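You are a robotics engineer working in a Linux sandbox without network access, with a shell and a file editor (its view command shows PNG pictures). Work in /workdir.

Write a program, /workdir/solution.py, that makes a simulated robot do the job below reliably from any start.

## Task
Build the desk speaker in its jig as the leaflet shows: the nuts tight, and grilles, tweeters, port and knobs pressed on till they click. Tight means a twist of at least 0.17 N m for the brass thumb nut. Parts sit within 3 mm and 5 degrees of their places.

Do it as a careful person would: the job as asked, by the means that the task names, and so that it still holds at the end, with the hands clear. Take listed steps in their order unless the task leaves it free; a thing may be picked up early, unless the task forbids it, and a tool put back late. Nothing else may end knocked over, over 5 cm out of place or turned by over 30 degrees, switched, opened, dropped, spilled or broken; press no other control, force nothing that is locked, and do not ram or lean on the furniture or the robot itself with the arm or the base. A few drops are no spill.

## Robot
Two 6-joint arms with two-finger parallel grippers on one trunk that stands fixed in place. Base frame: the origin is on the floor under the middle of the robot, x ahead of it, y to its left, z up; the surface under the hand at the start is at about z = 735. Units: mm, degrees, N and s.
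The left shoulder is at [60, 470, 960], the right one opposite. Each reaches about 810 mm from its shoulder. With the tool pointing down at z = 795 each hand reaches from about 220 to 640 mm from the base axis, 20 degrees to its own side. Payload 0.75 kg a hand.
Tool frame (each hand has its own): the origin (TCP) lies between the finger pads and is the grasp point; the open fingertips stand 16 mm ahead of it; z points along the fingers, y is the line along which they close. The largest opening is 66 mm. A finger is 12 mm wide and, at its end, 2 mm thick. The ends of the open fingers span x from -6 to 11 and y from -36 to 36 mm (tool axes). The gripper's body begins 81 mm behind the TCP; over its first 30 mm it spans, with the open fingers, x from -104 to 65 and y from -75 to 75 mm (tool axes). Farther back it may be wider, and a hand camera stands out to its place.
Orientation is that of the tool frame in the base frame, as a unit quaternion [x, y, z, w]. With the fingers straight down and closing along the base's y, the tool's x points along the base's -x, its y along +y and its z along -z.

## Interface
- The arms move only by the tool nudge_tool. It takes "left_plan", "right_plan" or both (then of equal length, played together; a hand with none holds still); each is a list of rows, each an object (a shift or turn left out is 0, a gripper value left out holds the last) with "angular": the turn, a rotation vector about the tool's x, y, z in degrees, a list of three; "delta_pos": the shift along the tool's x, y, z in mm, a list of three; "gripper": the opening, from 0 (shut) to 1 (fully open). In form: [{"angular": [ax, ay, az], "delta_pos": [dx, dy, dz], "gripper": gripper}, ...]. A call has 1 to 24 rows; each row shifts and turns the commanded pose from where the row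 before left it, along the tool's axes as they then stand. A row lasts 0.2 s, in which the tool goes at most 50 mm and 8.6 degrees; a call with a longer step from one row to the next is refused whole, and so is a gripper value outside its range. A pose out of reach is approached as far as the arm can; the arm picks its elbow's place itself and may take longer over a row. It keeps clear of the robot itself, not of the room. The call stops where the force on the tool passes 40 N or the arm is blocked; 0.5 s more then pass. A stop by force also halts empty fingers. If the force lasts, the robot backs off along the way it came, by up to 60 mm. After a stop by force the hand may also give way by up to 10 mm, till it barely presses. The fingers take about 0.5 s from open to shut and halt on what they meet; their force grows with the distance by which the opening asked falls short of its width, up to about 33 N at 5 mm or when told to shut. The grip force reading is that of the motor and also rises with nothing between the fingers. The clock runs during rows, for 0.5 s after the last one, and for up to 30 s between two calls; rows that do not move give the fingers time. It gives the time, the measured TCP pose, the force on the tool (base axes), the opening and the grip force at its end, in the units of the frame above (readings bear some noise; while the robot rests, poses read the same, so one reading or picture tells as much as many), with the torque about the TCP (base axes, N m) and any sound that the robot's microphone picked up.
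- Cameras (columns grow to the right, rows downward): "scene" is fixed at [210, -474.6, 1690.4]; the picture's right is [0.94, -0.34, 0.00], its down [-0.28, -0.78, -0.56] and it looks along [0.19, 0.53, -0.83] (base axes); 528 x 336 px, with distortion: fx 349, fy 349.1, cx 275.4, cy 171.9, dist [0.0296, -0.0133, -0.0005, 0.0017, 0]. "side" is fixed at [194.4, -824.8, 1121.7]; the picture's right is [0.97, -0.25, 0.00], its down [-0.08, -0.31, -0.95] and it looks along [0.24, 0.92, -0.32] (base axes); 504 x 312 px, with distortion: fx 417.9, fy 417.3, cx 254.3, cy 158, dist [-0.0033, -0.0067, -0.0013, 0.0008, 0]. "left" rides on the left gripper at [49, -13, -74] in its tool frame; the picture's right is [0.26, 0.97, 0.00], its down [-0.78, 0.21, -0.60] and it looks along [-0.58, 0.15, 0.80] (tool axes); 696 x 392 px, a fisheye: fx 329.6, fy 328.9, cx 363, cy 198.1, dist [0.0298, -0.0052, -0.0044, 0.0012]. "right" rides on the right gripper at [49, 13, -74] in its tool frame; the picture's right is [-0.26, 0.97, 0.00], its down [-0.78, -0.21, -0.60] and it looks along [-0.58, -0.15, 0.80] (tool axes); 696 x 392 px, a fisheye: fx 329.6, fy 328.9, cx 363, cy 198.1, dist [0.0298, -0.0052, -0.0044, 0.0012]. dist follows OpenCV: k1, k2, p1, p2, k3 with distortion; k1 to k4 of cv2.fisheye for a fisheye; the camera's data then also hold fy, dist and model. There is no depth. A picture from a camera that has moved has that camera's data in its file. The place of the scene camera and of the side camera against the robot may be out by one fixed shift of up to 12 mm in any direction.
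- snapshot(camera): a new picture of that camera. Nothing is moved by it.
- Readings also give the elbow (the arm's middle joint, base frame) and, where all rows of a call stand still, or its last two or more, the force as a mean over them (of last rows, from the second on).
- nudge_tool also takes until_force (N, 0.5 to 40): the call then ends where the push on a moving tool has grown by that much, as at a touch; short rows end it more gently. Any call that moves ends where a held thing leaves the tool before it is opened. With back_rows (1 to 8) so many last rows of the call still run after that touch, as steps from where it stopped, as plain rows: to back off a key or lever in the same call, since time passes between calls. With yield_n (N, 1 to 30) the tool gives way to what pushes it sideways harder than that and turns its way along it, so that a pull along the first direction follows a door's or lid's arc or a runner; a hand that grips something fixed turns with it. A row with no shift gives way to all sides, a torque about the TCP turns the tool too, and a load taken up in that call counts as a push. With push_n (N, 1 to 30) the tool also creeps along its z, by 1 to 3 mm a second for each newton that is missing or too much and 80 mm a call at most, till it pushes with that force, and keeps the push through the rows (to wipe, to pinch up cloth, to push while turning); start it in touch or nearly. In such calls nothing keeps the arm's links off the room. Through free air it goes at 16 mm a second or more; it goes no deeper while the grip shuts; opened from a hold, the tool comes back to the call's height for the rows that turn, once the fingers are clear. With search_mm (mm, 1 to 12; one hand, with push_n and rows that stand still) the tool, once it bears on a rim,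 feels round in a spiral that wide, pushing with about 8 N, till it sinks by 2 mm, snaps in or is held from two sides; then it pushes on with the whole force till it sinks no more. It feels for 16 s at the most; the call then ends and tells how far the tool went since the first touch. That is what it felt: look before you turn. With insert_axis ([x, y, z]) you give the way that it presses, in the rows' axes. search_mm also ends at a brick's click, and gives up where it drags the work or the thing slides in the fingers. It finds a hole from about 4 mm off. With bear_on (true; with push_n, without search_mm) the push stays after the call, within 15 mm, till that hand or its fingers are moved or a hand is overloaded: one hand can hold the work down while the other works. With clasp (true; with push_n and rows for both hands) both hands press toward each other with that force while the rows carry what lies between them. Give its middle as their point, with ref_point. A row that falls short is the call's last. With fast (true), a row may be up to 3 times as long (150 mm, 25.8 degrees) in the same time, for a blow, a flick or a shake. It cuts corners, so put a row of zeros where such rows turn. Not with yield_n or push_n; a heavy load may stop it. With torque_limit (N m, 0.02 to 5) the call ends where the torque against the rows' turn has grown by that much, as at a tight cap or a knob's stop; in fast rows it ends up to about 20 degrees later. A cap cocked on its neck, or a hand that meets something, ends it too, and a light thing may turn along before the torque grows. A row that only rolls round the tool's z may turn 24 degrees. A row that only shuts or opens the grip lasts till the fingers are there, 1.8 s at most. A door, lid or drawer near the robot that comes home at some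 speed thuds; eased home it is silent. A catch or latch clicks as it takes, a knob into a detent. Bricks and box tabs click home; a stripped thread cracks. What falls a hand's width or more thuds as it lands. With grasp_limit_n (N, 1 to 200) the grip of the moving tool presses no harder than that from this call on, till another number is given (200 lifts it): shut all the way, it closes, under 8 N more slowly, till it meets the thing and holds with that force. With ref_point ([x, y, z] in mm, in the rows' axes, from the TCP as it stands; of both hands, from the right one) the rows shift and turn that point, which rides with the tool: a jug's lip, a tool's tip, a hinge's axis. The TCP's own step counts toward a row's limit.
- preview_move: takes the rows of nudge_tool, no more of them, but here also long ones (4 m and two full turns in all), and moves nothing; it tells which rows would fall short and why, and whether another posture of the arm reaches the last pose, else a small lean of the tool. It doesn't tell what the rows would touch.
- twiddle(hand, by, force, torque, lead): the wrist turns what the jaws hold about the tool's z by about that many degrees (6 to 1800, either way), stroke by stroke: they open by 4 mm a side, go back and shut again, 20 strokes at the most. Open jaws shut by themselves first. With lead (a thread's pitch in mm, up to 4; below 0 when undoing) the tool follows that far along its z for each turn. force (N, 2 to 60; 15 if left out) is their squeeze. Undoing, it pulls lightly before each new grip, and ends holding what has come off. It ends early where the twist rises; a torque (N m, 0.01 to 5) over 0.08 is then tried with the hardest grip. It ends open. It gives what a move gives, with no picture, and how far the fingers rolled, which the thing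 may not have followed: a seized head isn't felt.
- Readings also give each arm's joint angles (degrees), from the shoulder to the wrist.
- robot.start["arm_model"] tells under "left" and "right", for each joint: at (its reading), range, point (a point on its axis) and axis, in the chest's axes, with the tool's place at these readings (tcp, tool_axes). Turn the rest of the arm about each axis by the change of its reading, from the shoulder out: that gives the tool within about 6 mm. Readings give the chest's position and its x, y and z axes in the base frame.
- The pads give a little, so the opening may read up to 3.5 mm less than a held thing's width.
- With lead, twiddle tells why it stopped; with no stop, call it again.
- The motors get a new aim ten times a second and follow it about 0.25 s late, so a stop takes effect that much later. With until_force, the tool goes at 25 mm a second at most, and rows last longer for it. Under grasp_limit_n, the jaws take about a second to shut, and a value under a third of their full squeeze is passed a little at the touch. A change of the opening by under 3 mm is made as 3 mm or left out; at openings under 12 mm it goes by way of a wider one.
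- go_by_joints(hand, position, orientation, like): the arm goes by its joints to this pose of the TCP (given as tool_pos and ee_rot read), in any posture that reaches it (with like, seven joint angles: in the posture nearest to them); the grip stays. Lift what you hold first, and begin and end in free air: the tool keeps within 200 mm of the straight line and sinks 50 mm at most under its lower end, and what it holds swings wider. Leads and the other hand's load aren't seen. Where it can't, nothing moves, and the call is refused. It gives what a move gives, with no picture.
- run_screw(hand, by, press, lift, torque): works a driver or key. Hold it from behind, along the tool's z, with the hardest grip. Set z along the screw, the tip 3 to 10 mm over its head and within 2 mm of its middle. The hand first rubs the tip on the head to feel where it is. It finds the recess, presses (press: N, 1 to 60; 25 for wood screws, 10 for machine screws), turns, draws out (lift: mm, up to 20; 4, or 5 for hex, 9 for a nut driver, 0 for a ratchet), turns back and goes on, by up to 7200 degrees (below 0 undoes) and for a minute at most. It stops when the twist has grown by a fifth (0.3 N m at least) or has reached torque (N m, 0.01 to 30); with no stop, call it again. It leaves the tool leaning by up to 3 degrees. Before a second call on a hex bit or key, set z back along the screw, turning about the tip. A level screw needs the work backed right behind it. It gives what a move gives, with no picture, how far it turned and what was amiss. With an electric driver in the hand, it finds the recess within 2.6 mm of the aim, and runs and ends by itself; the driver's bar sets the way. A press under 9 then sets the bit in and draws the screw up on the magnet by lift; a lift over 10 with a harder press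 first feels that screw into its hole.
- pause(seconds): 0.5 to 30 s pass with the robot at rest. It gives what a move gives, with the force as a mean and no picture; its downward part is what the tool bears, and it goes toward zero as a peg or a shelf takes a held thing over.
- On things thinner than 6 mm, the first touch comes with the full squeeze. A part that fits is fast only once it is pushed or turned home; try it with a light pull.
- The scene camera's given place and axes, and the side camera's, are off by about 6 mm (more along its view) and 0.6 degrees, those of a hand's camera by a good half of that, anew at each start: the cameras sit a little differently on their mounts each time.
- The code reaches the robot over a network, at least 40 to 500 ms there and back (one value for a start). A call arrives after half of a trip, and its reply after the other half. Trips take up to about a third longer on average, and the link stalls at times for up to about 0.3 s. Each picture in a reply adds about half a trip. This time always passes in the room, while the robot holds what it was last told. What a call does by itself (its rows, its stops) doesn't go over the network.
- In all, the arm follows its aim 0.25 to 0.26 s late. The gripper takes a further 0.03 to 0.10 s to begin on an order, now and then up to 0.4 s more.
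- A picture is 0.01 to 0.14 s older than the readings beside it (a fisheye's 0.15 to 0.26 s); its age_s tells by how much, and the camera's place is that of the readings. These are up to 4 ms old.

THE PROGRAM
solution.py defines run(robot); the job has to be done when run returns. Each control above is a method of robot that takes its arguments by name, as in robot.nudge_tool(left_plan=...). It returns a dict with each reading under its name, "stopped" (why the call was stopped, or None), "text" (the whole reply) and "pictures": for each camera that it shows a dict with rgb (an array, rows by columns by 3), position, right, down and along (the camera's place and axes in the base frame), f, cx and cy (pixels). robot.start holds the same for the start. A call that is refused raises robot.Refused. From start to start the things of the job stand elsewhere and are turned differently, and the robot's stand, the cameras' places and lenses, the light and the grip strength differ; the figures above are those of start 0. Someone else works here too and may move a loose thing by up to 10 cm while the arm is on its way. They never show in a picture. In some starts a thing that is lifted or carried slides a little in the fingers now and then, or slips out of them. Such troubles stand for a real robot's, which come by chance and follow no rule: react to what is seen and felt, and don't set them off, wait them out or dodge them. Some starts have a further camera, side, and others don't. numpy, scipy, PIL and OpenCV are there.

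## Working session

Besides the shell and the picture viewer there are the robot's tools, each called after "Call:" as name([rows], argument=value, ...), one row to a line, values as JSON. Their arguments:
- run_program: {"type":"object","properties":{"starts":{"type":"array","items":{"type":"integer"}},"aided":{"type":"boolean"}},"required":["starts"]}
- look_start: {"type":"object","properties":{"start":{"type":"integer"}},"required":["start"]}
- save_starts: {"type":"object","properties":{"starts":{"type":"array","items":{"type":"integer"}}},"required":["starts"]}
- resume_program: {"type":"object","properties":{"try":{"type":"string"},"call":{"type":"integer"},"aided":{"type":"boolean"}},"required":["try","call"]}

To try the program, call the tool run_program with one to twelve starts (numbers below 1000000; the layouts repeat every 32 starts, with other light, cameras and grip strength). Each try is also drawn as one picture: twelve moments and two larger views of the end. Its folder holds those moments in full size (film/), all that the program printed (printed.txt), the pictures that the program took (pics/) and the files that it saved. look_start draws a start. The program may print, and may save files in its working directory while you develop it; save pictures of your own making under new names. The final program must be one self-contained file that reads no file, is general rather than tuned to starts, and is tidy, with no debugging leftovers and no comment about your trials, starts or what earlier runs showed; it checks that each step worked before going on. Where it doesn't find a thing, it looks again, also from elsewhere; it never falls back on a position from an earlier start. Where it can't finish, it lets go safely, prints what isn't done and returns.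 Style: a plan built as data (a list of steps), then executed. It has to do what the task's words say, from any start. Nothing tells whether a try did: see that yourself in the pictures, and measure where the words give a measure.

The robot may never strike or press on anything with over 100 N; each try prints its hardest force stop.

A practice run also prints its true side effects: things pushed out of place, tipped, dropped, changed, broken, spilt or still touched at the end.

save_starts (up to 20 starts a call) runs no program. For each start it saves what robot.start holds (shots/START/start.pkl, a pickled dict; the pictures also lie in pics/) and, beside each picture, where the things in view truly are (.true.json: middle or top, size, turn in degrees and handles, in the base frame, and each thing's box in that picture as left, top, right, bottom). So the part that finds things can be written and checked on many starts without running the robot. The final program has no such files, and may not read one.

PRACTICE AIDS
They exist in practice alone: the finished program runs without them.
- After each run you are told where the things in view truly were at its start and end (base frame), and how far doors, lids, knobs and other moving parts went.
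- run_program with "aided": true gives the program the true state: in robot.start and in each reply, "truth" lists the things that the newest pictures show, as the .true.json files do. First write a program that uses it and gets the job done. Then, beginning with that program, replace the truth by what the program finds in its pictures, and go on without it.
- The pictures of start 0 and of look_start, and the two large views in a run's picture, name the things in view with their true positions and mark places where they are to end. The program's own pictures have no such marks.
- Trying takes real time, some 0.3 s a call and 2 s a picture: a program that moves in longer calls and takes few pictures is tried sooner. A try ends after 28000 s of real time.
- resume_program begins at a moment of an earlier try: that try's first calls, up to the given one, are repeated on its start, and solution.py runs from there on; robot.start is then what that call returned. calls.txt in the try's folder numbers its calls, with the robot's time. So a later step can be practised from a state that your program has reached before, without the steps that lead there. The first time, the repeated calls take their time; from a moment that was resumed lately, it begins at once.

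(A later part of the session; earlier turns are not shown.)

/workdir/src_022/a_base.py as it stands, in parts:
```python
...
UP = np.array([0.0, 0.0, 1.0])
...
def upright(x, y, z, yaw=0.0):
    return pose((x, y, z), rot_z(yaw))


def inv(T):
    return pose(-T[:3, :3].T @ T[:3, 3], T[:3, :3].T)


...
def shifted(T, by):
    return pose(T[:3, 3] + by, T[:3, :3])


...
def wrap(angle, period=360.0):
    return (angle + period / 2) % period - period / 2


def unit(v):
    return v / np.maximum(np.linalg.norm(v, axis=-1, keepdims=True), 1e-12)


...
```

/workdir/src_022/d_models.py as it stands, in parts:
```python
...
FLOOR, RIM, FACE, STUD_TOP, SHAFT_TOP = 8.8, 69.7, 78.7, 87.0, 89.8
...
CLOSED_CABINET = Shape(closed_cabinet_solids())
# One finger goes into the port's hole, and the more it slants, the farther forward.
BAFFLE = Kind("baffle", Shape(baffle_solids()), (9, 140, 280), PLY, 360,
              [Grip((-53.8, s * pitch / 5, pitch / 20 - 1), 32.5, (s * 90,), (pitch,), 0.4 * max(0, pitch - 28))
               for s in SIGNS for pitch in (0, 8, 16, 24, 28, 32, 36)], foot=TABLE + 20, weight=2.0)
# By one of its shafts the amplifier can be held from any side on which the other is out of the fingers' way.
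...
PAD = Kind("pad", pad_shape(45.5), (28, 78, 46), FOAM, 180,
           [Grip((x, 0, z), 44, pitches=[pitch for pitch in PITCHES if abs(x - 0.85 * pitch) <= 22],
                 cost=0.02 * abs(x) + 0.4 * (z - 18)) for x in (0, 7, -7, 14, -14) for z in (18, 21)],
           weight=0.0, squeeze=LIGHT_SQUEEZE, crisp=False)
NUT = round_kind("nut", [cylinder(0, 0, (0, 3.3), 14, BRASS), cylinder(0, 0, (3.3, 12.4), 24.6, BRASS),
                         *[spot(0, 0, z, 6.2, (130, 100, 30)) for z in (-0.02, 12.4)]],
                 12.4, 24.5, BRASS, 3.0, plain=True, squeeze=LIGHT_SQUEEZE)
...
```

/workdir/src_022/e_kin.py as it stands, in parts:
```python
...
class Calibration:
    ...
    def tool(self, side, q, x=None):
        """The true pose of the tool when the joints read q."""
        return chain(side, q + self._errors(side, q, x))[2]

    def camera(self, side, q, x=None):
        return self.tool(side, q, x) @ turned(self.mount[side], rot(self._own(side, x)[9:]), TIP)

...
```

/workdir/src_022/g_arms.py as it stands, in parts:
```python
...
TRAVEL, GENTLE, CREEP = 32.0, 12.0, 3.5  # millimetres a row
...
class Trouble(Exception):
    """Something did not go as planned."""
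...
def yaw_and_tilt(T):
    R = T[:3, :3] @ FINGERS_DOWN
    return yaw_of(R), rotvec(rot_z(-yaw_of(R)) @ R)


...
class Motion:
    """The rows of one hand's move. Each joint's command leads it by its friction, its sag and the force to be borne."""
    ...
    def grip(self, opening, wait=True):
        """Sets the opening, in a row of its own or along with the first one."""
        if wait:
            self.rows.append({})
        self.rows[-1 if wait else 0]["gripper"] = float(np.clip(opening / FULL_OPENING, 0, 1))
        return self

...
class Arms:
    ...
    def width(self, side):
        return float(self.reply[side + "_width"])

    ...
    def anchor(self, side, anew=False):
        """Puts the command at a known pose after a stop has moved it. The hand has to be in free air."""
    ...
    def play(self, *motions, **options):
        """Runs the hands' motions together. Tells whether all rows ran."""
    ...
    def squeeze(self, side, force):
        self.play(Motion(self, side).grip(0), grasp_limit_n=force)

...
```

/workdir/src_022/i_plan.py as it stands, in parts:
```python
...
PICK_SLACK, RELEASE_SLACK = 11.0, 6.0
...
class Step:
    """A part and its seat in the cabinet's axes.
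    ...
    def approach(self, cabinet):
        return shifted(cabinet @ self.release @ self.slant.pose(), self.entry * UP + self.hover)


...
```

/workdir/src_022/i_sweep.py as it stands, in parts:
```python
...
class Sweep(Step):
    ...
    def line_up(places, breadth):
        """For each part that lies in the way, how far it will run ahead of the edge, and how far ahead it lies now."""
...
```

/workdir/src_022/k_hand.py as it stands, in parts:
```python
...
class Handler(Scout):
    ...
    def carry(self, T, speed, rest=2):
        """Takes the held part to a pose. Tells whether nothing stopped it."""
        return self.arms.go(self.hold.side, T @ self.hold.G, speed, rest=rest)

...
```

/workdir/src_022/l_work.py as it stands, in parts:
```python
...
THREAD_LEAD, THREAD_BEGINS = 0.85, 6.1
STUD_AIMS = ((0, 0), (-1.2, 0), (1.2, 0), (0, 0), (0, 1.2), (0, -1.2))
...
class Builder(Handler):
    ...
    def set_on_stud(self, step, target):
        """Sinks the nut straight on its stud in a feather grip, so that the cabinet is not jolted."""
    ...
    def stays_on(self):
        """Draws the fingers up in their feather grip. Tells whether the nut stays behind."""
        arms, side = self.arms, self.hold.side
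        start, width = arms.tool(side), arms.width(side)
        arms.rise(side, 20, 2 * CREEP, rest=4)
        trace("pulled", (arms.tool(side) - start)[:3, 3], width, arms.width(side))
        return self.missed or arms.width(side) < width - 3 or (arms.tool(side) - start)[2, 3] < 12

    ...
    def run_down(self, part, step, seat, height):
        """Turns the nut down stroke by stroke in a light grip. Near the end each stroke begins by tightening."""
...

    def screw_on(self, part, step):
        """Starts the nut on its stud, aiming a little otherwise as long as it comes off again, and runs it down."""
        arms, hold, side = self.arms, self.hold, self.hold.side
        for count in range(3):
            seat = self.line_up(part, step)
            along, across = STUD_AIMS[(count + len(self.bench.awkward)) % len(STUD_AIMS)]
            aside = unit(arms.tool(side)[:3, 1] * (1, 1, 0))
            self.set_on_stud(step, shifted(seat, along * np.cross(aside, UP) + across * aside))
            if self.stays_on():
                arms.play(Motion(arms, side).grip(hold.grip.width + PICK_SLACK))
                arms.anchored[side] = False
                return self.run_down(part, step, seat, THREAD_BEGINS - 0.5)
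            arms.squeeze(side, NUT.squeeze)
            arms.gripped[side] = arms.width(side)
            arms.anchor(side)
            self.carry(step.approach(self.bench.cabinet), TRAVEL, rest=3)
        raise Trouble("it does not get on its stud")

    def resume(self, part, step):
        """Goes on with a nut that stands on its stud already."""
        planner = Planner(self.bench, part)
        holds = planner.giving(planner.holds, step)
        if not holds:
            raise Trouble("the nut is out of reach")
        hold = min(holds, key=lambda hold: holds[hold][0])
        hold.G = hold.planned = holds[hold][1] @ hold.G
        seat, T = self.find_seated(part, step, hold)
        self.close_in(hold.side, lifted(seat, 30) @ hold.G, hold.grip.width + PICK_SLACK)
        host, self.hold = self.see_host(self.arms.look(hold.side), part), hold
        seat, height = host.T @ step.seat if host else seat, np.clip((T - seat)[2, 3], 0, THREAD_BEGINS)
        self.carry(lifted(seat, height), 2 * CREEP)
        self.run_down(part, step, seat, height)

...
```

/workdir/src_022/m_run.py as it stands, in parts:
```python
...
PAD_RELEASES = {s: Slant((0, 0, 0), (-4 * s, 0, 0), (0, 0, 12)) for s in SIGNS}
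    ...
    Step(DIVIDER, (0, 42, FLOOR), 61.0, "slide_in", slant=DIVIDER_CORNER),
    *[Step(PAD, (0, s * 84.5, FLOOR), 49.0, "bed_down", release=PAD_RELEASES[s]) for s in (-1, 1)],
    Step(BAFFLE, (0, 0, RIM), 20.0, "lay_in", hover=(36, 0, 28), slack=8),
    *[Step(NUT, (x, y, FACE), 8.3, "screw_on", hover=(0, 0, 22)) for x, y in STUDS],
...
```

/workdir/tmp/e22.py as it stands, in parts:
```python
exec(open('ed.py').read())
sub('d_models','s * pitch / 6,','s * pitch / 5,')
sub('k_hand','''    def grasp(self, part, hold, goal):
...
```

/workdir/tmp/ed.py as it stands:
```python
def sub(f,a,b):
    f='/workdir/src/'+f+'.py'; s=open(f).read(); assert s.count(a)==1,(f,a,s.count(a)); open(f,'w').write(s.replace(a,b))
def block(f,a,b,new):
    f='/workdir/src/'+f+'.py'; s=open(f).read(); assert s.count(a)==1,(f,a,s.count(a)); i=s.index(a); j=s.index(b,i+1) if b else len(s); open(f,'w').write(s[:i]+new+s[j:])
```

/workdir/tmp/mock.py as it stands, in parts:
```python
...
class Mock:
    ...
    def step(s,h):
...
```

```bash
cd /workdir/tmp; cat > e2.py <<'EOF'
exec(open('ed.py').read())
sub('m_run','hover=(36, 0, 28), slack=8','hover=(36, 45, 28), slack=8')
sub('m_run','''    *[Step(PAD, (0, s * 84.5, FLOOR), 49.0, "bed_down", release=PAD_RELEASES[s]) for s in (-1, 1)],''',
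 '''    *[Step(PAD, (0, y, FLOOR), 49.0, "bed_down", release=PAD_RELEASES[np.sign(y)]) for y in (-84.0, 84.4)],''')
sub('d_models','''# One finger goes into the port's hole, and the more it slants, the farther forward.''',
 '''# One finger goes into the port's hole. The more it slants, the farther forward it goes, and the worse it holds.''')
sub('d_models','''(pitch,), 0.4 * max(0, pitch - 28))
               for s in SIGNS for pitch in (0, 8, 16, 24, 28, 32, 36)], foot''','''(pitch,), 0.012 * pitch ** 2)
               for s in SIGNS for pitch in range(0, 37, 4)], foot''')
block('l_work','    def screw_on(self, part, step):','    def resume(self','''    def facing(self, step):
        """How far into its stroke the hand has the most of the cabinet before its camera."""
        seat = self.bench.cabinet @ step.seat
        x, y, _ = (self.bench.cabinet - seat)[:3, 3]
        off = yaw_and_tilt(seat @ self.hold.planned)[0] - np.degrees(np.arctan2(y, x))
        return min(range(0, self.hold.stroke + 1, NUT.period), key=lambda angle: max(abs(wrap(off - angle)), 30))

    def screw_on(self, part, step):
        """Starts the nut on its stud, aiming a little otherwise as long as it comes off again, and runs it down."""
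        arms, hold, side = self.arms, self.hold, self.hold.side
        turn = upright(0, 0, 0, -self.facing(step))
        start = Step(NUT, step.seat @ turn, step.entry, hover=step.hover)
        for count in range(3):
            self.carry(start.approach(self.bench.cabinet), TRAVEL, rest=3)
            seat = self.line_up(part, start) @ inv(turn)
            along, across = STUD_AIMS[(count + len(self.bench.awkward)) % len(STUD_AIMS)]
            aside = unit(arms.tool(side)[:3, 1] * (1, 1, 0))
            self.set_on_stud(step, shifted(seat @ turn, along * np.cross(aside, UP) + across * aside))
            if self.stays_on():
                arms.play(Motion(arms, side).grip(hold.grip.width + PICK_SLACK))
                arms.anchored[side] = False
                return self.run_down(part, step, seat, THREAD_BEGINS - 0.5)
            arms.squeeze(side, NUT.squeeze)
            arms.gripped[side] = arms.width(side)
            arms.anchor(side)
        raise Trouble("it does not get on its stud")

''')
EOF
python3 e2.py; python3 build.py; grep -h "LEG nut" ../runs/022_start*/trace.txt | awk '{$1="";$2="";print}' | head -60; cat ../src/h_bench.py
```

```text
  LEG nut 3.55 screw_on left 0 240 [358.6 -5.95 735.0] -0.00 [431.9 253.0 813.0] 90.41
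  LEG nut 5.07 screw_on left 16 225 [347.8 -81.7 735.0] -60.00 [531.9 253.7 813.0] 90.41
  LEG nut 5.36 screw_on left 16 195 [349.6 -78.9 734.8] -59.98 [531.9 253.7 813.0] 60.41
  LEG nut 8.03 screw_on right 16 105 [406.1 -41.7 735.0] 90.00 [433.7 13.0 813.0] 105.41
  LEG nut 13.77 screw_on right 32 60 [409.4 -274.0 735.0] -60.00 [533.7 13.7 813.0] 75.41
  LEG nut 3.93 screw_on left 0 225 [300.4 161.2 735.0] -45.00 [435.0 197.7 813.0] 74.96
  LEG nut 4.46 screw_on left 8 240 [372.5 -34.6 735.0] 0.00 [535.0 197.6 813.0] 89.96
  LEG nut 3.34 screw_on right 0 225 [396.0 -107.0 735.0] 60.00 [434.8 -42.3 813.0] 164.96
  LEG nut 9.97 screw_on right 28 90 [323.1 -145.2 735.0] -30.00 [534.8 -42.4 813.0] 89.96
  LEG nut 3.93 screw_on left 0 225 [336.3 188.6 735.0] -45.00 [432.7 152.2 813.0] 75.40
  LEG nut 4.08 screw_on left 0 225 [373.6 95.2 735.0] -0.00 [532.7 152.9 813.0] 75.40
  LEG nut 3.59 screw_on right 0 240 [364.0 -168.3 735.0] 15.00 [434.4 -87.8 813.0] 165.40
  LEG nut 8.87 screw_on right 20 105 [319.6 -314.2 735.0] -90.00 [534.3 -87.1 813.0] 90.40
  LEG nut 4.39 screw_on left 8 225 [428.7 64.2 735.0] -0.00 [480.0 150.8 813.0] 75.39
  LEG nut 7.46 screw_on left 24 120 [422.8 8.72 735.0] 0.00 [580.0 151.5 813.0] 30.39
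  LEG nut 3.34 screw_on right 0 240 [513.0 -269.7 735.0] 30.00 [481.6 -89.2 813.0] 165.39
  LEG nut 10.38 screw_on right 32 90 [578.2 -213.7 735.0] 90.00 [581.6 -88.5 813.0] 75.39
  LEG nut 3.84 screw_on left 0 225 [345.0 190.4 735.0] -45.00 [436.6 199.1 813.0] 75.16
  LEG nut 6.28 screw_on left 24 180 [359.1 -115.3 735.0] -45.00 [536.6 199.4 813.0] 60.16
  LEG nut 3.34 screw_on right 0 225 [567.3 -222.5 735.0] 30.00 [437.3 -40.9 813.0] 165.16
  LEG nut 10.61 screw_on right 28 90 [586.5 -110.5 735.0] 45.00 [537.3 -40.6 813.0] 90.16
  LEG nut 3.42 screw_on left 0 225 [356.0 59.1 735.0] -15.00 [433.6 198.7 813.0] 74.58
  LEG nut 3.80 screw_on left 0 240 [323.6 166.0 735.0] -45.00 [533.6 198.0 813.0] 89.58
  LEG nut 3.47 screw_on right 0 225 [355.8 -149.2 735.0] 45.00 [431.8 -41.3 813.0] 164.58
  LEG nut 10.26 screw_on right 28 90 [295.2 -175.4 735.0] -45.00 [531.8 -42.0 813.0] 89.58
  LEG nut 3.32 screw_on left 0 240 [364.5 23.5 735.0] -45.00 [478.6 247.1 813.0] 89.88
  LEG nut 3.48 screw_on left 0 240 [409.7 107.4 733.2] -0.00 [478.6 247.1 813.0] 89.88
  LEG nut 3.27 screw_on left 0 225 [318.8 9.88 735.0] -60.00 [578.6 246.9 813.0] 89.88
  LEG nut 10.15 screw_on right 28 90 [356.7 -186.4 735.0] -45.00 [478.1 7.09 813.0] 89.88
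  LEG nut 16.35 screw_on right 40 60 [559.0 -402.3 735.0] 75.00 [578.1 6.88 813.0] 74.88
  LEG nut 6.10 screw_on left 24 180 [352.0 -127.2 735.0] -60.00 [430.4 47.3 813.0] 44.50
  LEG nut 14.36 set_down right 0 0 [492.6 -271.0 735.0] 75.00 [314.3 -60.0 735.0] 60.00
  LEG nut 9.15 screw_on left 24 90 [315.4 -58.2 735.0] -15.00 [530.3 46.4 813.0] -0.50
  LEG nut 11.24 screw_on left 20 75 [314.6 -57.3 734.7] -105.00 [530.3 46.4 813.0] -15.50
  LEG nut 13.30 screw_on left 32 120 [316.4 -58.3 735.0] -120.01 [530.3 46.4 813.0] 14.50
  LEG nut 13.29 screw_on left 20 60 [319.4 -63.7 735.2] -105.00 [530.3 46.4 813.0] -30.50
  LEG nut 14.92 screw_on left 32 120 [320.1 -61.9 735.1] 0.02 [530.3 46.4 813.0] 14.50
  LEG nut 15.25 screw_on left 32 60 [318.0 -68.3 734.4] -0.03 [530.3 46.4 813.0] -45.50
  LEG nut 3.26 screw_on right 0 225 [511.4 -420.9 735.0] -0.00 [428.3 -192.7 813.0] 149.50
  LEG nut 3.87 screw_on right 0 240 [447.4 -384.6 735.0] 15.00 [528.3 -193.6 813.0] 149.50
  LEG nut 6.84 screw_on left 20 240 [641.5 252.8 735.0] -75.00 [479.5 199.5 813.0] 90.08
  LEG nut 10.32 set_down right 0 0 [549.6 -189.3 735.0] 30.00 [339.7 0.00 735.0] 60.00
  LEG nut 5.32 screw_on left 8 120 [340.1 1.00 735.0] -60.00 [579.5 199.6 813.0] 30.08
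  LEG nut 6.75 screw_on right 16 120 [553.0 -342.0 735.0] 75.00 [479.9 -40.5 813.0] 105.08
  LEG nut 13.63 screw_on right 32 75 [379.2 -183.4 735.0] 120.00 [579.9 -40.4 813.0] 75.08
  LEG nut 4.18 screw_on left 0 225 [286.6 178.4 735.0] -45.00 [378.5 202.3 813.0] 75.80
  LEG nut 5.53 screw_on left 0 240 [531.8 158.0 735.0] -0.00 [478.5 203.7 813.0] 90.80
  LEG nut 3.67 screw_on right 0 225 [278.4 -119.6 735.0] 60.00 [381.8 -37.7 813.0] 165.80
  LEG nut 8.33 screw_on right 20 120 [303.4 -275.1 735.0] -75.00 [481.8 -36.3 813.0] 105.80
  LEG nut 5.06 tip_down left 44 0 [457.1 -3.86 812.2] 0.00 [265.2 186.1 747.2] -90.00
  LEG nut 10.06 tip_down left -38 0 [262.7 179.0 733.8] 90.28 [259.1 -150.5 740.4] -120.00
  LEG nut 7.92 screw_on right 20 120 [261.9 -140.8 735.5] 150.00 [481.8 -36.3 813.0] 105.80
  LEG nut 3.27 screw_on left 0 240 [306.1 50.6 735.0] -60.00 [428.6 102.5 813.0] 75.45
  LEG nut 7.79 screw_on left 28 135 [368.1 -112.3 735.0] -30.00 [528.6 103.3 813.0] 30.45
  LEG nut 3.93 screw_on right 0 225 [450.1 -405.6 735.0] 15.00 [430.5 -137.5 813.0] 150.45
  LEG nut 5.74 screw_on right 0 225 [616.3 -397.0 735.0] 150.00 [530.5 -136.7 813.0] 150.45
  LEG nut 7.53 screw_on left 24 225 [418.2 -85.6 735.0] -30.00 [476.9 149.6 813.0] 74.70
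  LEG nut 12.82 set_down right 0 0 [476.0 -147.9 735.0] 90.00 [361.3 -60.0 735.0] 60.00
  LEG nut 6.90 screw_on left 20 120 [361.5 -59.4 735.0] -30.00 [576.9 149.0 813.0] 29.70
  LEG nut 4.11 screw_on right 0 240 [353.1 -235.1 735.0] 45.00 [475.6 -90.4 813.0] 164.70

# ---------------------------------------------------------------------------------------------
# The bench: what lies where
# ---------------------------------------------------------------------------------------------

CABINET_REGION = ((300, 700), (-250, 320))
KIT_REGION = ((-250, 170), (-545, 520))  # from the cabinet; another job's things lie beyond
CABINET_TOP = ((-70, 70), (-140, 140))
STANDS_BEGIN, TRUNK_FRONT = 165.0, 185.0
# In the order in which they are looked for: how many the kit has, and the least quality of a sighting.
KIT = {BAFFLE: (1, 0.42), GRILLE: (2, 0.42), TWEETER: (2, 0.45), NUT: (4, 0.5), KNOB: (2, 0.45), BATTERY: (1, 0.3),
       PORT: (1, 0.52), DRIVER: (2, 0.45), AMPLIFIER: (1, 0.4), FULL_RACK: (1, 0.35), PAD: (2, 0.45)}
# The tilts at which the round parts may come to lie after a fall.
TOPPLED = {kind: [ToppledKind(kind, tilt) for tilt in (side, 180)]
           for kind, side in {NUT: 90, DRIVER: 65, GRILLE: 90, TWEETER: 66, PORT: 81, KNOB: 90}.items()}


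class Part:
    def __init__(self, kind, T):
        self.kind, self.T, self.fitted = kind, T, False


def covers(shape, T, point, margin):
    """Whether a point lies within a margin of a shape's footprint."""
    local = apply(inv(T), point)[:2]
    if not len(shape.boxes):
        return np.linalg.norm(local) < shape.high[0] + margin
    return bool(np.all((local > shape.low[:2] - margin) & (local < shape.high[:2] + margin)))


def quality(view, kind, fit, others):
    return fit.share * likeness(view, kind.shape, fit.T, others)


def sightings(view, kind, region, others, foot=None, taken=()):
    """The poses at which a picture shows a part of this kind, each with its quality."""
    def free(T):
        return not any(covers(shape, U, T[:3, 3], 0.6 * min(kind.size) / 2) for shape, U in taken)

    found = []
    for _, T in candidates(view, kind, region, kind.foot if foot is None else foot, free=free):
        leeway = [5, 5, 1.5, 0.3, 0.3, 0.01 if kind.round else 6]
        fits = [view.search(kind.shape, U, leeway, None, 20, others) if kind.shape.plain
                else view.fit(kind.shape, U, leeway, None, others, (4, 3, 2))
                for U in (T @ upright(0, 0, 0, yaw) for yaw in range(0, kind.period, 90))]
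        found.append(max(((quality(view, kind, fit, others), fit.T) for fit in fits), key=lambda pair: pair[0]))
    return found


def fallen_sightings(view, kind, place, others):
    """How well a round part, standing or toppled, matches the picture about a place: triples of quality, kind and pose."""
    found, radius = [], 2 * int(np.clip(0.3 * kind.radius * view.focal[0] / np.linalg.norm(place[:3, 3] - view.eye), 7, 20))
    for lying in (kind, *TOPPLED[kind]):
        starts = [place @ upright(0, 0, 0, yaw) for yaw in range(0, 1 if lying.round else 360, 15)]
        starts.sort(key=lambda T: -max([score for score, *_ in view.best_shifts(lying.shape, T, radius, others)], default=0))
        for T in starts[:4]:
            fit = view.search(lying.shape, T, [12, 12, 1.5, 0.3, 0.3, 0.01 if lying.round else 10], None, radius, others)
            found.append((quality(view, lying, fit, others), lying, fit.T))
    return found


def way_up(view, T):
    """A nut's two ends look much alike, so it counts as standing only where that fits the picture far better."""
    standing, upturned = (view.search(kind.shape, T, [2, 2, 2.5, 0.5, 0.5, 0.01], apply(T, NUT.middle), 10).share
                          for kind in (NUT, TOPPLED[NUT][-1]))
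    trace("way up", standing, upturned)
    return TOPPLED[NUT][-1] if upturned > 0.77 * standing else NUT


def best_places(found, least, apart):
    """Joins the sightings of one thing. Those that several pictures agree on come first."""
    places = []
    for score, T in sorted(found, key=lambda pair: -pair[0]):
        twin = next((place for place in places if distance(place[1], T) < apart), None)
        if twin is not None:
            twin[0].append(score)
        elif score > least:
            places.append(([score], T))
    places.sort(key=lambda place: -place[0][0] - 0.3 * sum(place[0][1:2]))
    trace("places", [(np.round(scores[:3], 2).tolist(), T[:2, 3].round().tolist()) for scores, T in places])
    return [T for _, T in places]


class Bench:
    def __init__(self, calibration):
        self.calibration, self.parts, self.fixtures, self.host = calibration, [], [], CABINET.shape
        self.awkward = []  # the tool's poses at which the step in hand has failed

    @property
    def cabinet(self):
        return self.calibration.cabinet()

    def loose(self, kind):
        return [part for part in self.parts if part.kind is kind and not part.fitted]

    def lacking(self):
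        return [kind for kind, (count, _) in KIT.items()
                if len(self.loose(DIVIDER if kind is FULL_RACK else kind)) < count]

    def others(self, *without):
        """The parts as pairs of shape and pose."""
        return [(part.kind.shape, part.T) for part in self.parts if part not in without]

    def things(self, *without):
        return [(self.host, self.cabinet), *self.others(*without)]

    def mark_fitted(self, part, seat):
        """Once the baffle is on, it and what it covers count as the cabinet."""
        part.fitted, part.T = True, self.cabinet @ seat
        if part.kind is BAFFLE:
            self.host, self.parts = CLOSED_CABINET, [part for part in self.parts if not part.fitted]

    def foreseen(self, part, plan):
        """The bench as it will be when a part's turn comes, if it is the last of its kind."""
        bench = Bench(self.calibration)
        bench.fixtures, bench.parts = self.fixtures, [Part(other.kind, other.T) for other in self.parts if other is not part]
        for step in plan:
            if bench.loose(step.kind):
                bench.mark_fitted(bench.loose(step.kind)[0], step.seat)
            elif step.kind is part.kind:
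                break
        return bench

    def region(self):
        return np.array(KIT_REGION) + self.cabinet[:2, 3:]

    def find_cabinet(self, views):
        fits = [(view.search(CABINET.shape, T, [12, 12, 12, 4, 4, 4], view.eye, 16), view) for view in views
                for _, T in candidates(view, CABINET, CABINET_REGION, yaws=np.arange(-30, 31, 3), most=3)]
        fit, view = max(fits, key=lambda pair: pair[0].share * min(pair[0].count, 400), default=(Fit(None), None))
        trace("cabinet", fit.share, fit.count)
        if fit.share < 0.62 or fit.count < 200:
            return False
        self.calibration.x[24:] = *fit.T[:2, 3], yaw_of(fit.T)
        self.calibration.learn(view.side, view.q, inv(view.T) @ fit.T, fit.information)
        return True

    def calibrate(self, views):
        """Learns the arms' errors from where the empty cabinet shows in the pictures."""
        for view in sorted(views, key=lambda view: np.linalg.norm(view.eye - self.cabinet[:3, 3])):
            view.recalibrate(self.calibration)
            fit = view.search(CABINET.shape, self.cabinet, [12, 12, 12, 4, 4, 4], view.eye, 50)
            trace("calibrate", view.side, fit.share, fit.count, twist_between(self.cabinet, fit.T, view.eye))
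            if fit.share > 0.55 and fit.count > 100:
                self.calibration.learn(view.side, view.q, inv(view.T) @ fit.T, fit.information)

    def find_parts(self, views):
        """Adds the parts that are still lacking, as far as the pictures show them."""
        for view in views:
            view.recalibrate(self.calibration)
        for kind in self.lacking():
            least = KIT[kind][1]
            region, things = self.region(), self.things()
            if kind.foot > TABLE or kind is PAD:
                region[0, 1] -= 45
            found = [pair for view in views for pair in sightings(view, kind, region, things, taken=things + self.fixtures)]
            trace("kind", kind.name)
            for T in best_places(found, least, max(14, 0.4 * min(kind.size))):
                if kind in self.lacking() and not any(
                        covers(kind.shape, part.T, T[:3, 3], 12) for part in self.loose(kind)):
                    self.add(kind, upright(*T[:2, 3], kind.foot, yaw_of(T)))

    def strays(self, view, kind, near, reach):
        """What the picture shows of a kind about a place: on the table, on its stand, or in or on the cabinet."""
        things, found = self.things(), []
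        inner = CABINET_FOOT + (FACE if self.host is CLOSED_CABINET else FLOOR)
        for foot in {TABLE, kind.foot, inner}:
            bounds = self.cabinet[:2, 3:] + CABINET_TOP if foot == inner else self.region()
            region = np.clip(near[:2, None] + (-reach, reach), *np.hsplit(bounds, 2))
            known = things[foot == inner:] + self.fixtures * (foot == TABLE)
            seen = [(score, kind, T) for score, T in sightings(view, kind, region, things, foot, known)]
            for place in odd_places(view, kind, region, foot, known + [(JIG, self.cabinet)]) if kind in TOPPLED else ():
                seen += fallen_sightings(view, kind, place, things)
            found += [triple for triple in seen if covers(self.host, self.cabinet, triple[2][:3, 3], 0) == (foot == inner)]
        return [(score * (0.9 + 0.25 * max(0, pattern_match(view, lying.shape, T, things)) + 0.05 * (lying is kind)), lying, T)
                for score, lying, T in found]

    def find_stray(self, view, kind, near, reach):
        """The best of the strays and its quality, which is the less the more often the fingers have missed there."""
        found = [(score * 0.85 ** sum(distance(T, U) < 40 for U in self.awkward), Part(lying, levelled(T)))
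                 for score, lying, T in self.strays(view, kind, near, reach)]
        trace("strays", [(round(float(score), 2), part.kind.tilt, part.T[:3, 3].round().tolist()) for score, part in sorted(found, key=lambda pair: -pair[0])[:4]])
        score, part = max(found, key=lambda pair: pair[0], default=(0, None))
        if part and kind is NUT and part.kind.round:
            part.kind = way_up(view, part.T)
        return score, part

    def add(self, kind, T):
        if kind is FULL_RACK:
            self.fixtures.append((RACK, T))
            self.parts += [Part(DIVIDER, T @ pose((0, y, 0))) for y in RACK_SLOTS]
        else:
            self.fixtures += [(REST, T)] if kind is BAFFLE else []
            self.parts.append(Part(kind, T))

    def relief(self, *without):
        return Relief(self.things(*without) + self.fixtures + [(JIG, self.cabinet)], self.cabinet[0, 3] + STANDS_BEGIN)


class Relief:
    """A map of the heights of the things on the bench, as they are and grown by some margins."""

    CORNER, CELLS = np.array([100, -800]), (750, 1600)
    MARGINS, PENALTIES = (0, 2, 5, 11), np.array([20.0, 3.0, 1.2, 0.5])
    DEEPEST = 8.0  # the hand is somewhat slimmer than its points

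    def __init__(self, things, stands):
        self.stands = stands
        heights = np.full(self.CELLS[::-1], TABLE - 1, np.float32)
        tops = [(apply(T, size[5] * UP)[2], self._outline(kind, size, T))
                for shape, T in things for kind, size, _, _ in shape.solids]
        for top, outline in sorted(tops, key=lambda pair: pair[0]):
            cv2.fillConvexPoly(heights, np.rint(16 * (outline - self.CORNER)).astype(np.int32), float(top), shift=4)
        self.heights = np.array([cv2.dilate(heights, cv2.getStructuringElement(cv2.MORPH_ELLIPSE, (2 * m + 1,) * 2))
                                 for m in self.MARGINS])

    @staticmethod
    def _outline(kind, size, T):
        if kind == "box":
            return apply(T, size[[[0, 1, 5], [3, 1, 5], [3, 4, 5], [0, 4, 5]]])[:, :2]
        angle = np.linspace(0, 2 * np.pi, 20, False)
        return apply(T, size[[0, 1, 5]] + size[3] * np.c_[np.cos(angle), np.sin(angle), 0 * angle])[:, :2]

    def depths(self, points):
        """How far the points lie below the surface at the most, for each margin."""
        cells = np.clip(np.rint(points[:, :2] - self.CORNER).astype(int), 0, np.array(self.CELLS) - 1)
        return (self.heights[:, cells[:, 1], cells[:, 0]] - points[:, 2]).max(1)

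    def top_under(self, point):
        """The height of the highest thing within a hand's breadth of a point."""
        return float(self.depths(point * (1, 1, 0) + np.array([(x, y, 0) for x in (-40, 0, 40) for y in (-40, 0, 40)]))[-1])

    def overreach(self, points):
        """How far the points reach into where the leaflet and the other stands may be."""
        high = points[points[:, 2] > TABLE + 30]
        return (high[:, 0] - self.stands - np.minimum(0.3 * (high[:, 2] - TABLE), 35)).max(initial=0)

    def penalty(self, points):
        """What it counts against a pose that its points come near things, the stands or the trunk."""
        depths, near = self.depths(points), 0.08 * max(0, TRUNK_FRONT - points[:, 0].min())
        if depths[0] > self.DEEPEST:
            return np.inf
        return self.PENALTIES @ np.clip(depths / 8, 0, 5) ** 0.5 + 0.15 * self.overreach(points) + near
```

```bash
cd /workdir/tmp; cat ../src/e_kin.py | sed -n 85,170p; python3 - <<'EOF'
import pickle
l=pickle.load(open('lay.pkl','rb')); print(type(l)); print(list(l.items())[:2] if isinstance(l,dict) else l[:2])
EOF
grep -h "LEG baffle" ../runs/02[0-2]_start*/trace.txt | awk '{$1="";$2="";print}'
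```

```text
    ARM_GUESS = [0, 0, 0, 0, 0, 0, 0, 0, -0.3, 0, -0.15, 0]
    ARM_DOUBT = [2.0, 1.5, 2.0, 2.0, 2.0, 2.0, 0.12, 0.2, 0.5, 0.3, 0.3, 0.3]
    MISFIT = np.diag(np.square([0.7, 0.7, 0.7, 0.15, 0.15, 0.15]))
    USUAL_TORQUES = np.array([7.5, 3.5, 0.15])

    def __init__(self):
        self.x = np.r_[self.ARM_GUESS * 2, 0.0, 0.0, 0.0]
        self.P = np.diag(np.square(self.ARM_DOUBT * 2 + [30.0, 30.0, 5.0]))
        self.mount = {}

    def _own(self, side, x=None):
        return (self.x if x is None else x)[12 * SIDES.index(side):][:12]

    def _errors(self, side, q, x=None):
        own = self._own(side, x)
        errors = own[:6].copy()
        errors[[1, 2, 4]] += own[6:9] * (weight_torques(side, q)[[1, 2, 4]] - self.USUAL_TORQUES)
        return errors

    def tool(self, side, q, x=None):
        """The true pose of the tool when the joints read q."""
        return chain(side, q + self._errors(side, q, x))[2]

    def camera(self, side, q, x=None):
        return self.tool(side, q, x) @ turned(self.mount[side], rot(self._own(side, x)[9:]), TIP)

    def joints(self, side, T):
        """What the joints read when the tool is truly at T."""
        true = joints_of(side, T, LONGEST_STRETCH)
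        return true - self._errors(side, true - self._errors(side, true))

    def longest(self, side):
        """How far the wrist truly is from the shoulder at the straightest that the elbow goes."""
        return stretch(side, chain(side, np.array([0, 0, STRAIGHTEST_ELBOW + self._own(side)[2], 0, 0, 0]))[2])

    def lowest(self, side):
        """How far the shoulder truly goes down, in degrees."""
        return LOWEST_SHOULDER + self._own(side)[1]

    def cabinet(self, x=None):
        x = self.x if x is None else x
        return upright(x[24], x[25], CABINET_FOOT, x[26])

    def _sighting(self, side, q, x, seen):
        camera = self.camera(side, q, x)
        return twist_between(self.cabinet(x), camera @ seen, camera[:3, 3])

    def _slopes(self, side, q, x, seen):
        now = self._sighting(side, q, x, seen)
        H = np.zeros((6, 27))
        for i in [*range(12 * SIDES.index(side), 12 * SIDES.index(side) + 12), 24, 25, 26]:
            H[:, i] = (self._sighting(side, q, x + 0.01 * np.eye(27)[i], seen) - now) * 100
        return now, H

    def doubt(self, side, q):
        """The covariance of where the cabinet shows, as a twist about the camera."""
        H = self._slopes(side, q, self.x, inv(self.camera(side, q)) @ self.cabinet())[1]
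        return H @ self.P @ H.T + self.MISFIT

    def learn(self, side, q, seen, information):
        """Takes in a sighting: the cabinet's pose in the camera's axes."""
        noise = np.linalg.inv(information + 1e-3 * np.eye(6)) + self.MISFIT
        x = self.x
        for _ in range(3):
            miss, H = self._slopes(side, q, x, seen)
            gain = self.P @ H.T @ np.linalg.inv(H @ self.P @ H.T + noise)
            x = self.x + gain @ (H @ (x - self.x) - miss)
        self.x, self.P = x, self.P - gain @ H @ self.P


def find_mount(pictures, given):
    """The camera's true pose in tool axes, from where the open fingers stay dark in its pictures."""
    view = View(dict(pictures[0], rgb=np.max([picture["rgb"] for picture in pictures], 0)), given)
    fingers, best = FingerOutline(FULL_OPENING), Fit(pose())
    for start in sorted(product(range(-12, 13, 3), repeat=3), key=np.linalg.norm)[:400]:
        fit = view.fit(fingers, pose(start), [3.5, 3.5, 3.5, 0.25, 0.25, 0.25], view.eye, (), (12, 8, 5, 3, 2), pose())
        best = max(best, fit, key=lambda fit: fit.share)
        if best.share > 0.97:
            break
    trace("mount", best.share, twist_between(given, inv(best.T) @ given, TIP))
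    return inv(best.T) @ given
<class 'dict'>
[(0, ([('battery', array([[-3.42020143e-01, -9.39692621e-01,  0.00000000e+00,
         3.19000000e+02],
       [ 9.39692621e-01, -3.42020143e-01,  0.00000000e+00,
         2.66000000e+02],
       [ 0.00000000e+00,  0.00000000e+00,  1.00000000e+00,
         7.35000000e+02],
       [ 0.00000000e+00,  0.00000000e+00,  0.00000000e+00,
         1.00000000e+00]])), ('amplifier', array([[ 9.84807753e-01, -1.73648178e-01,  0.00000000e+00,
         3.21000000e+02],
       [ 1.73648178e-01,  9.84807753e-01,  0.00000000e+00,
         6.50000000e+01],
       [ 0.00000000e+00,  0.00000000e+00,  1.00000000e+00,
         7.35000000e+02],
       [ 0.00000000e+00,  0.00000000e+00,  0.00000000e+00,
         1.00000000e+00]])), ('divider', array([[ 6.123234e-17,  1.000000e+00,  0.000000e+00,  5.480000e+02],
       [-1.000000e+00,  6.123234e-17,  0.000000e+00,  3.850000e+02],
       [ 0.000000e+00,  0.000000e+00,  1.000000e+00,  7.400000e+02],
       [ 0.000000e+00,  0.000000e+00,  0.000000e+00,  1.000000e+00]])), ('pad', array([[-9.78147601e-01,  2.07911691e-01,  0.00000000e+00,
         5.45000000e+02],
       [-2.07911691e-01, -9.78147601e-01,  0.00000000e+00,
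         5.79000000e+02],
       [ 0.00000000e+00,  0.00000000e+00,  1.00000000e+00,
         7.35000000e+02],
       [ 0.00000000e+00,  0.00000000e+00,  0.00000000e+00,
         1.00000000e+00]])), ('divider', array([[ 6.123234e-17,  1.000000e+00,  0.000000e+00,  5.920000e+02],
       [-1.000000e+00,  6.123234e-17,  0.000000e+00,  3.850000e+02],
       [ 0.000000e+00,  0.000000e+00,  1.000000e+00,  7.400000e+02],
       [ 0.000000e+00,  0.000000e+00,  0.000000e+00,  1.000000e+00]])), ('pad', array([[ 9.87688341e-01, -1.56434465e-01,  0.00000000e+00,
         5.41000000e+02],
       [ 1.56434465e-01,  9.87688341e-01,  0.00000000e+00,
         4.91000000e+02],
       [ 0.00000000e+00,  0.00000000e+00,  1.00000000e+00,
         7.35000000e+02],
       [ 0.00000000e+00,  0.00000000e+00,  0.00000000e+00,
         1.00000000e+00]])), ('baffle', array([[  1.,  -0.,   0., 410.],
       [  0.,   1.,   0., 458.],
       [  0.,   0.,   1., 755.],
       [  0.,   0.,   0.,   1.]])), ('driver', array([[-8.19152044e-01,  5.73576436e-01,  0.00000000e+00,
         5.28000000e+02],
       [-5.73576436e-01, -8.19152044e-01,  0.00000000e+00,
        -3.30000000e+02],
       [ 0.00000000e+00,  0.00000000e+00,  1.00000000e+00,
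         7.35000000e+02],
       [ 0.00000000e+00,  0.00000000e+00,  0.00000000e+00,
         1.00000000e+00]])), ('driver', array([[ 4.06736643e-01,  9.13545458e-01,  0.00000000e+00,
         3.41000000e+02],
       [-9.13545458e-01,  4.06736643e-01,  0.00000000e+00,
        -1.50000000e+02],
       [ 0.00000000e+00,  0.00000000e+00,  1.00000000e+00,
         7.35000000e+02],
       [ 0.00000000e+00,  0.00000000e+00,  0.00000000e+00,
         1.00000000e+00]])), ('nut', array([[ 9.84807753e-01,  1.73648178e-01,  0.00000000e+00,
         3.55000000e+02],
       [-1.73648178e-01,  9.84807753e-01,  0.00000000e+00,
        -9.00000000e+00],
       [ 0.00000000e+00,  0.00000000e+00,  1.00000000e+00,
         7.35000000e+02],
       [ 0.00000000e+00,  0.00000000e+00,  0.00000000e+00,
         1.00000000e+00]])), ('nut', array([[-1.39173101e-01,  9.90268069e-01,  0.00000000e+00,
         4.02000000e+02],
       [-9.90268069e-01, -1.39173101e-01,  0.00000000e+00,
        -4.50000000e+01],
       [ 0.00000000e+00,  0.00000000e+00,  1.00000000e+00,
         7.35000000e+02],
       [ 0.00000000e+00,  0.00000000e+00,  0.00000000e+00,
         1.00000000e+00]])), ('nut', array([[ 7.88010754e-01, -6.15661475e-01,  0.00000000e+00,
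         4.03000000e+02],
       [ 6.15661475e-01,  7.88010754e-01,  0.00000000e+00,
        -2.78000000e+02],
       [ 0.00000000e+00,  0.00000000e+00,  1.00000000e+00,
         7.35000000e+02],
       [ 0.00000000e+00,  0.00000000e+00,  0.00000000e+00,
         1.00000000e+00]])), ('nut', array([[-9.56304756e-01,  2.92371705e-01,  0.00000000e+00,
         3.44000000e+02],
       [-2.92371705e-01, -9.56304756e-01,  0.00000000e+00,
        -8.40000000e+01],
       [ 0.00000000e+00,  0.00000000e+00,  1.00000000e+00,
         7.35000000e+02],
       [ 0.00000000e+00,  0.00000000e+00,  0.00000000e+00,
         1.00000000e+00]])), ('grille', array([[ 9.45518576e-01,  3.25568154e-01,  0.00000000e+00,
         3.01000000e+02],
       [-3.25568154e-01,  9.45518576e-01,  0.00000000e+00,
        -2.52000000e+02],
       [ 0.00000000e+00,  0.00000000e+00,  1.00000000e+00,
         7.35000000e+02],
       [ 0.00000000e+00,  0.00000000e+00,  0.00000000e+00,
         1.00000000e+00]])), ('grille', array([[-9.97564050e-01, -6.97564737e-02,  0.00000000e+00,
         4.58000000e+02],
       [ 6.97564737e-02, -9.97564050e-01,  0.00000000e+00,
        -1.25000000e+02],
       [ 0.00000000e+00,  0.00000000e+00,  1.00000000e+00,
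         7.35000000e+02],
       [ 0.00000000e+00,  0.00000000e+00,  0.00000000e+00,
         1.00000000e+00]])), ('tweeter', array([[ 3.90731128e-01,  9.20504853e-01,  0.00000000e+00,
         5.00000000e+02],
       [-9.20504853e-01,  3.90731128e-01,  0.00000000e+00,
        -2.23000000e+02],
       [ 0.00000000e+00,  0.00000000e+00,  1.00000000e+00,
         7.35000000e+02],
       [ 0.00000000e+00,  0.00000000e+00,  0.00000000e+00,
         1.00000000e+00]])), ('tweeter', array([[  1.,  -0.,   0., 561.],
       [  0.,   1.,   0., -52.],
       [  0.,   0.,   1., 735.],
       [  0.,   0.,   0.,   1.]])), ('port', array([[   1.,   -0.,    0.,  605.],
       [   0.,    1.,    0., -124.],
       [   0.,    0.,    1.,  735.],
       [   0.,    0.,    0.,    1.]])), ('knob', array([[   1.,   -0.,    0.,  537.],
       [   0.,    1.,    0., -145.],
       [   0.,    0.,    1.,  735.],
       [   0.,    0.,    0.,    1.]])), ('knob', array([[  1.,  -0.,   0., 596.],
       [  0.,   1.,   0.,  52.],
       [  0.,   0.,   1., 735.],
       [  0.,   0.,   0.,   1.]]))], array([[  1. ,  -0. ,   0. , 480. ],
       [  0. ,   1. ,   0. , 130. ],
       [  0. ,   0. ,   1. , 734.3],
       [  0. ,   0. ,   0. ,   1. ]]))), (1, ([('battery', array([[-9.87688341e-01,  1.56434465e-01,  0.00000000e+00,
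         3.57000000e+02],
       [-1.56434465e-01, -9.87688341e-01,  0.00000000e+00,
         1.85000000e+02],
       [ 0.00000000e+00,  0.00000000e+00,  1.00000000e+00,
         7.35000000e+02],
       [ 0.00000000e+00,  0.00000000e+00,  0.00000000e+00,
         1.00000000e+00]])), ('amplifier', array([[-9.70295726e-01,  2.41921896e-01,  0.00000000e+00,
         2.85000000e+02],
       [-2.41921896e-01, -9.70295726e-01,  0.00000000e+00,
         7.00000000e+01],
       [ 0.00000000e+00,  0.00000000e+00,  1.00000000e+00,
         7.35000000e+02],
       [ 0.00000000e+00,  0.00000000e+00,  0.00000000e+00,
         1.00000000e+00]])), ('divider', array([[ 6.123234e-17,  1.000000e+00,  0.000000e+00,  5.480000e+02],
       [-1.000000e+00,  6.123234e-17,  0.000000e+00,  3.350000e+02],
       [ 0.000000e+00,  0.000000e+00,  1.000000e+00,  7.400000e+02],
       [ 0.000000e+00,  0.000000e+00,  0.000000e+00,  1.000000e+00]])), ('pad', array([[ 4.38371147e-01,  8.98794046e-01,  0.00000000e+00,
         5.44000000e+02],
       [-8.98794046e-01,  4.38371147e-01,  0.00000000e+00,
         5.43000000e+02],
       [ 0.00000000e+00,  0.00000000e+00,  1.00000000e+00,
         7.35000000e+02],
       [ 0.00000000e+00,  0.00000000e+00,  0.00000000e+00,
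         1.00000000e+00]])), ('divider', array([[ 6.123234e-17,  1.000000e+00,  0.000000e+00,  5.920000e+02],
       [-1.000000e+00,  6.123234e-17,  0.000000e+00,  3.350000e+02],
       [ 0.000000e+00,  0.000000e+00,  1.000000e+00,  7.400000e+02],
       [ 0.000000e+00,  0.000000e+00,  0.000000e+00,  1.000000e+00]])), ('pad', array([[ 9.94521895e-01, -1.04528463e-01,  0.00000000e+00,
         5.49000000e+02],
       [ 1.04528463e-01,  9.94521895e-01,  0.00000000e+00,
         4.47000000e+02],
       [ 0.00000000e+00,  0.00000000e+00,  1.00000000e+00,
         7.35000000e+02],
       [ 0.00000000e+00,  0.00000000e+00,  0.00000000e+00,
         1.00000000e+00]])), ('baffle', array([[  1.,  -0.,   0., 410.],
       [  0.,   1.,   0., 408.],
       [  0.,   0.,   1., 755.],
       [  0.,   0.,   0.,   1.]])), ('driver', array([[ 1.39173101e-01,  9.90268069e-01,  0.00000000e+00,
         4.64000000e+02],
       [-9.90268069e-01,  1.39173101e-01,  0.00000000e+00,
        -1.22000000e+02],
       [ 0.00000000e+00,  0.00000000e+00,  1.00000000e+00,
         7.35000000e+02],
       [ 0.00000000e+00,  0.00000000e+00,  0.00000000e+00,
         1.00000000e+00]])), ('driver', array([[ 9.65925826e-01,  2.58819045e-01,  0.00000000e+00,
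         3.92000000e+02],
       [-2.58819045e-01,  9.65925826e-01,  0.00000000e+00,
        -2.51000000e+02],
       [ 0.00000000e+00,  0.00000000e+00,  1.00000000e+00,
         7.35000000e+02],
       [ 0.00000000e+00,  0.00000000e+00,  0.00000000e+00,
         1.00000000e+00]])), ('nut', array([[ 1.74524064e-02,  9.99847695e-01,  0.00000000e+00,
         3.68000000e+02],
       [-9.99847695e-01,  1.74524064e-02,  0.00000000e+00,
        -3.10000000e+01],
       [ 0.00000000e+00,  0.00000000e+00,  1.00000000e+00,
         7.35000000e+02],
       [ 0.00000000e+00,  0.00000000e+00,  0.00000000e+00,
         1.00000000e+00]])), ('nut', array([[-1.21869343e-01,  9.92546152e-01,  0.00000000e+00,
         3.19000000e+02],
       [-9.92546152e-01, -1.21869343e-01,  0.00000000e+00,
        -1.43000000e+02],
       [ 0.00000000e+00,  0.00000000e+00,  1.00000000e+00,
         7.35000000e+02],
       [ 0.00000000e+00,  0.00000000e+00,  0.00000000e+00,
         1.00000000e+00]])), ('nut', array([[-2.58819045e-01, -9.65925826e-01,  0.00000000e+00,
         3.91000000e+02],
       [ 9.65925826e-01, -2.58819045e-01,  0.00000000e+00,
        -1.04000000e+02],
       [ 0.00000000e+00,  0.00000000e+00,  1.00000000e+00,
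         7.35000000e+02],
       [ 0.00000000e+00,  0.00000000e+00,  0.00000000e+00,
         1.00000000e+00]])), ('nut', array([[-9.84807753e-01,  1.73648178e-01,  0.00000000e+00,
         2.96000000e+02],
       [-1.73648178e-01, -9.84807753e-01,  0.00000000e+00,
         1.64000000e+02],
       [ 0.00000000e+00,  0.00000000e+00,  1.00000000e+00,
         7.35000000e+02],
       [ 0.00000000e+00,  0.00000000e+00,  0.00000000e+00,
         1.00000000e+00]])), ('grille', array([[ 9.81627183e-01, -1.90808995e-01,  0.00000000e+00,
         5.86000000e+02],
       [ 1.90808995e-01,  9.81627183e-01,  0.00000000e+00,
        -1.27000000e+02],
       [ 0.00000000e+00,  0.00000000e+00,  1.00000000e+00,
         7.35000000e+02],
       [ 0.00000000e+00,  0.00000000e+00,  0.00000000e+00,
         1.00000000e+00]])), ('grille', array([[-3.48994967e-02,  9.99390827e-01,  0.00000000e+00,
         5.62000000e+02],
       [-9.99390827e-01, -3.48994967e-02,  0.00000000e+00,
        -2.51000000e+02],
       [ 0.00000000e+00,  0.00000000e+00,  1.00000000e+00,
         7.35000000e+02],
       [ 0.00000000e+00,  0.00000000e+00,  0.00000000e+00,
         1.00000000e+00]])), ('tweeter', array([[ 3.90731128e-01,  9.20504853e-01,  0.00000000e+00,
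         3.49000000e+02],
       [-9.20504853e-01,  3.90731128e-01,  0.00000000e+00,
        -3.45000000e+02],
       [ 0.00000000e+00,  0.00000000e+00,  1.00000000e+00,
         7.35000000e+02],
       [ 0.00000000e+00,  0.00000000e+00,  0.00000000e+00,
         1.00000000e+00]]))], array([[  1. ,  -0. ,   0. , 480. ],
       [  0. ,   1. ,   0. ,  80. ],
       [  0. ,   0. ,   1. , 734.3],
       [  0. ,   0. ,   0. ,   1. ]])))]
  LEG baffle 3.31 lay_in left 8 0 [457.4 405.5 755.0] -90.00 [527.3 81.6 804.0] -89.94
  LEG baffle 4.61 lay_in left 24 0 [449.7 359.1 755.0] -89.76 [521.1 31.7 804.0] -89.64
  LEG baffle 3.66 lay_in left 8 0 [410.9 357.0 755.0] -90.29 [480.2 28.4 804.0] -90.35
  LEG baffle 3.11 lay_in left 8 0 [408.3 406.6 755.0] -89.75 [479.8 78.6 804.0] -89.84
  LEG baffle 3.15 lay_in left 8 0 [404.3 411.3 755.0] -89.52 [477.6 83.4 804.0] -89.51
  LEG baffle 4.00 lay_in left 16 0 [414.5 353.1 755.0] -90.36 [482.7 24.2 804.0] -90.43
  LEG baffle 5.17 set_down left 8 0 [403.3 409.9 755.0] 90.14 [403.3 474.7 752.5] 90.14
  LEG baffle 2.76 lay_in left 0 0 [404.5 474.3 752.5] -89.86 [473.5 81.4 804.0] -89.85
  LEG baffle 3.11 lay_in left 8 0 [408.8 407.3 755.0] -90.18 [477.7 78.8 804.0] -90.14
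  LEG baffle 4.58 lay_in left 24 0 [458.5 361.6 755.0] -90.20 [531.2 33.1 804.0] -90.11
  LEG baffle 4.98 lay_in left 24 0 [412.5 308.1 755.0] -89.63 [484.3 -19.3 804.0] -89.65
  LEG baffle 13.70 lay_in left 36 0 [413.1 257.7 755.0] -90.39 [481.4 -71.8 804.0] -90.33
  LEG baffle 2.72 lay_in left 8 0 [466.6 448.0 755.0] -90.86 [530.8 124.9 804.0] -90.77
  LEG baffle 3.30 lay_in left 8 0 [457.1 405.6 755.0] -89.98 [527.1 81.7 804.0] -89.91
  LEG baffle 4.62 lay_in left 24 0 [449.8 358.7 755.0] -89.68 [521.5 31.8 804.0] -89.57
  LEG baffle 3.67 lay_in left 8 0 [411.3 356.7 755.0] -90.26 [480.0 28.6 804.0] -90.34
  LEG baffle 3.10 lay_in left 8 0 [408.4 406.4 755.0] -89.79 [479.7 78.5 804.0] -89.85
  LEG baffle 3.14 lay_in left 8 0 [405.1 411.6 755.0] -89.55 [477.9 83.1 804.0] -89.52
  LEG baffle 3.99 lay_in left 16 0 [414.9 352.9 755.0] -90.34 [483.2 24.1 804.0] -90.39
  LEG baffle 5.16 set_down left 8 0 [403.5 410.1 755.0] 90.10 [403.5 474.9 752.5] 90.10
  LEG baffle 2.77 lay_in left 0 0 [404.5 475.3 752.5] -89.90 [473.6 81.6 804.0] -89.86
  LEG baffle 3.10 lay_in left 8 0 [409.3 407.2 755.0] -90.25 [477.9 78.3 804.0] -90.20
  LEG baffle 4.71 lay_in left 24 0 [458.9 360.9 755.0] -90.21 [531.3 32.5 804.0] -90.14
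  LEG baffle 5.06 lay_in left 24 0 [412.6 307.7 755.0] -89.71 [483.9 -20.0 804.0] -89.74
  LEG baffle 13.84 lay_in left 36 0 [412.8 256.6 755.0] -90.35 [481.2 -71.9 804.0] -90.35
  LEG baffle 2.72 lay_in left 8 0 [466.7 448.7 755.0] -90.85 [530.7 125.0 804.0] -90.76
  LEG baffle 3.20 lay_in left 8 0 [410.5 459.9 755.0] -89.61 [482.8 133.3 804.0] -89.59
  LEG baffle 3.06 lay_in left 8 0 [414.4 406.0 755.0] -90.01 [484.9 77.7 804.0] -90.04
  LEG baffle 3.68 lay_in left 8 0 [412.5 360.3 755.0] -89.59 [483.5 32.5 804.0] -89.60
  LEG baffle 4.80 lay_in left 24 0 [459.3 355.7 755.0] -89.68 [530.8 31.1 804.0] -89.61
  LEG baffle 3.05 lay_in left 8 0 [415.4 407.2 755.0] -89.83 [487.0 79.3 804.0] -89.84
  LEG baffle 3.07 lay_in left 8 0 [414.0 407.2 755.0] -90.35 [482.7 78.4 804.0] -90.42
  LEG baffle 2.78 lay_in left 8 0 [459.5 450.9 755.0] -90.11 [528.3 127.0 804.0] -90.12
  LEG baffle 13.82 lay_in left 36 0 [411.9 255.6 755.0] -90.48 [479.3 -73.1 804.0] -90.50
  LEG baffle 4.19 set_down left 8 0 [459.7 406.3 755.0] 90.07 [459.7 471.1 752.5] 90.07
  LEG baffle 3.40 lay_in left 16 0 [462.1 471.2 752.5] -89.92 [529.7 79.6 804.0] -89.92
  LEG baffle 3.50 lay_in left 8 0 [354.5 410.8 755.0] -89.18 [430.2 83.0 804.0] -89.20
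  LEG baffle 5.04 lay_in left 24 0 [406.4 310.6 755.0] -89.53 [479.6 -17.1 804.0] -89.55
  LEG baffle 4.52 lay_in left 24 0 [459.1 355.0 755.0] -90.30 [526.3 29.3 804.0] -90.30
```

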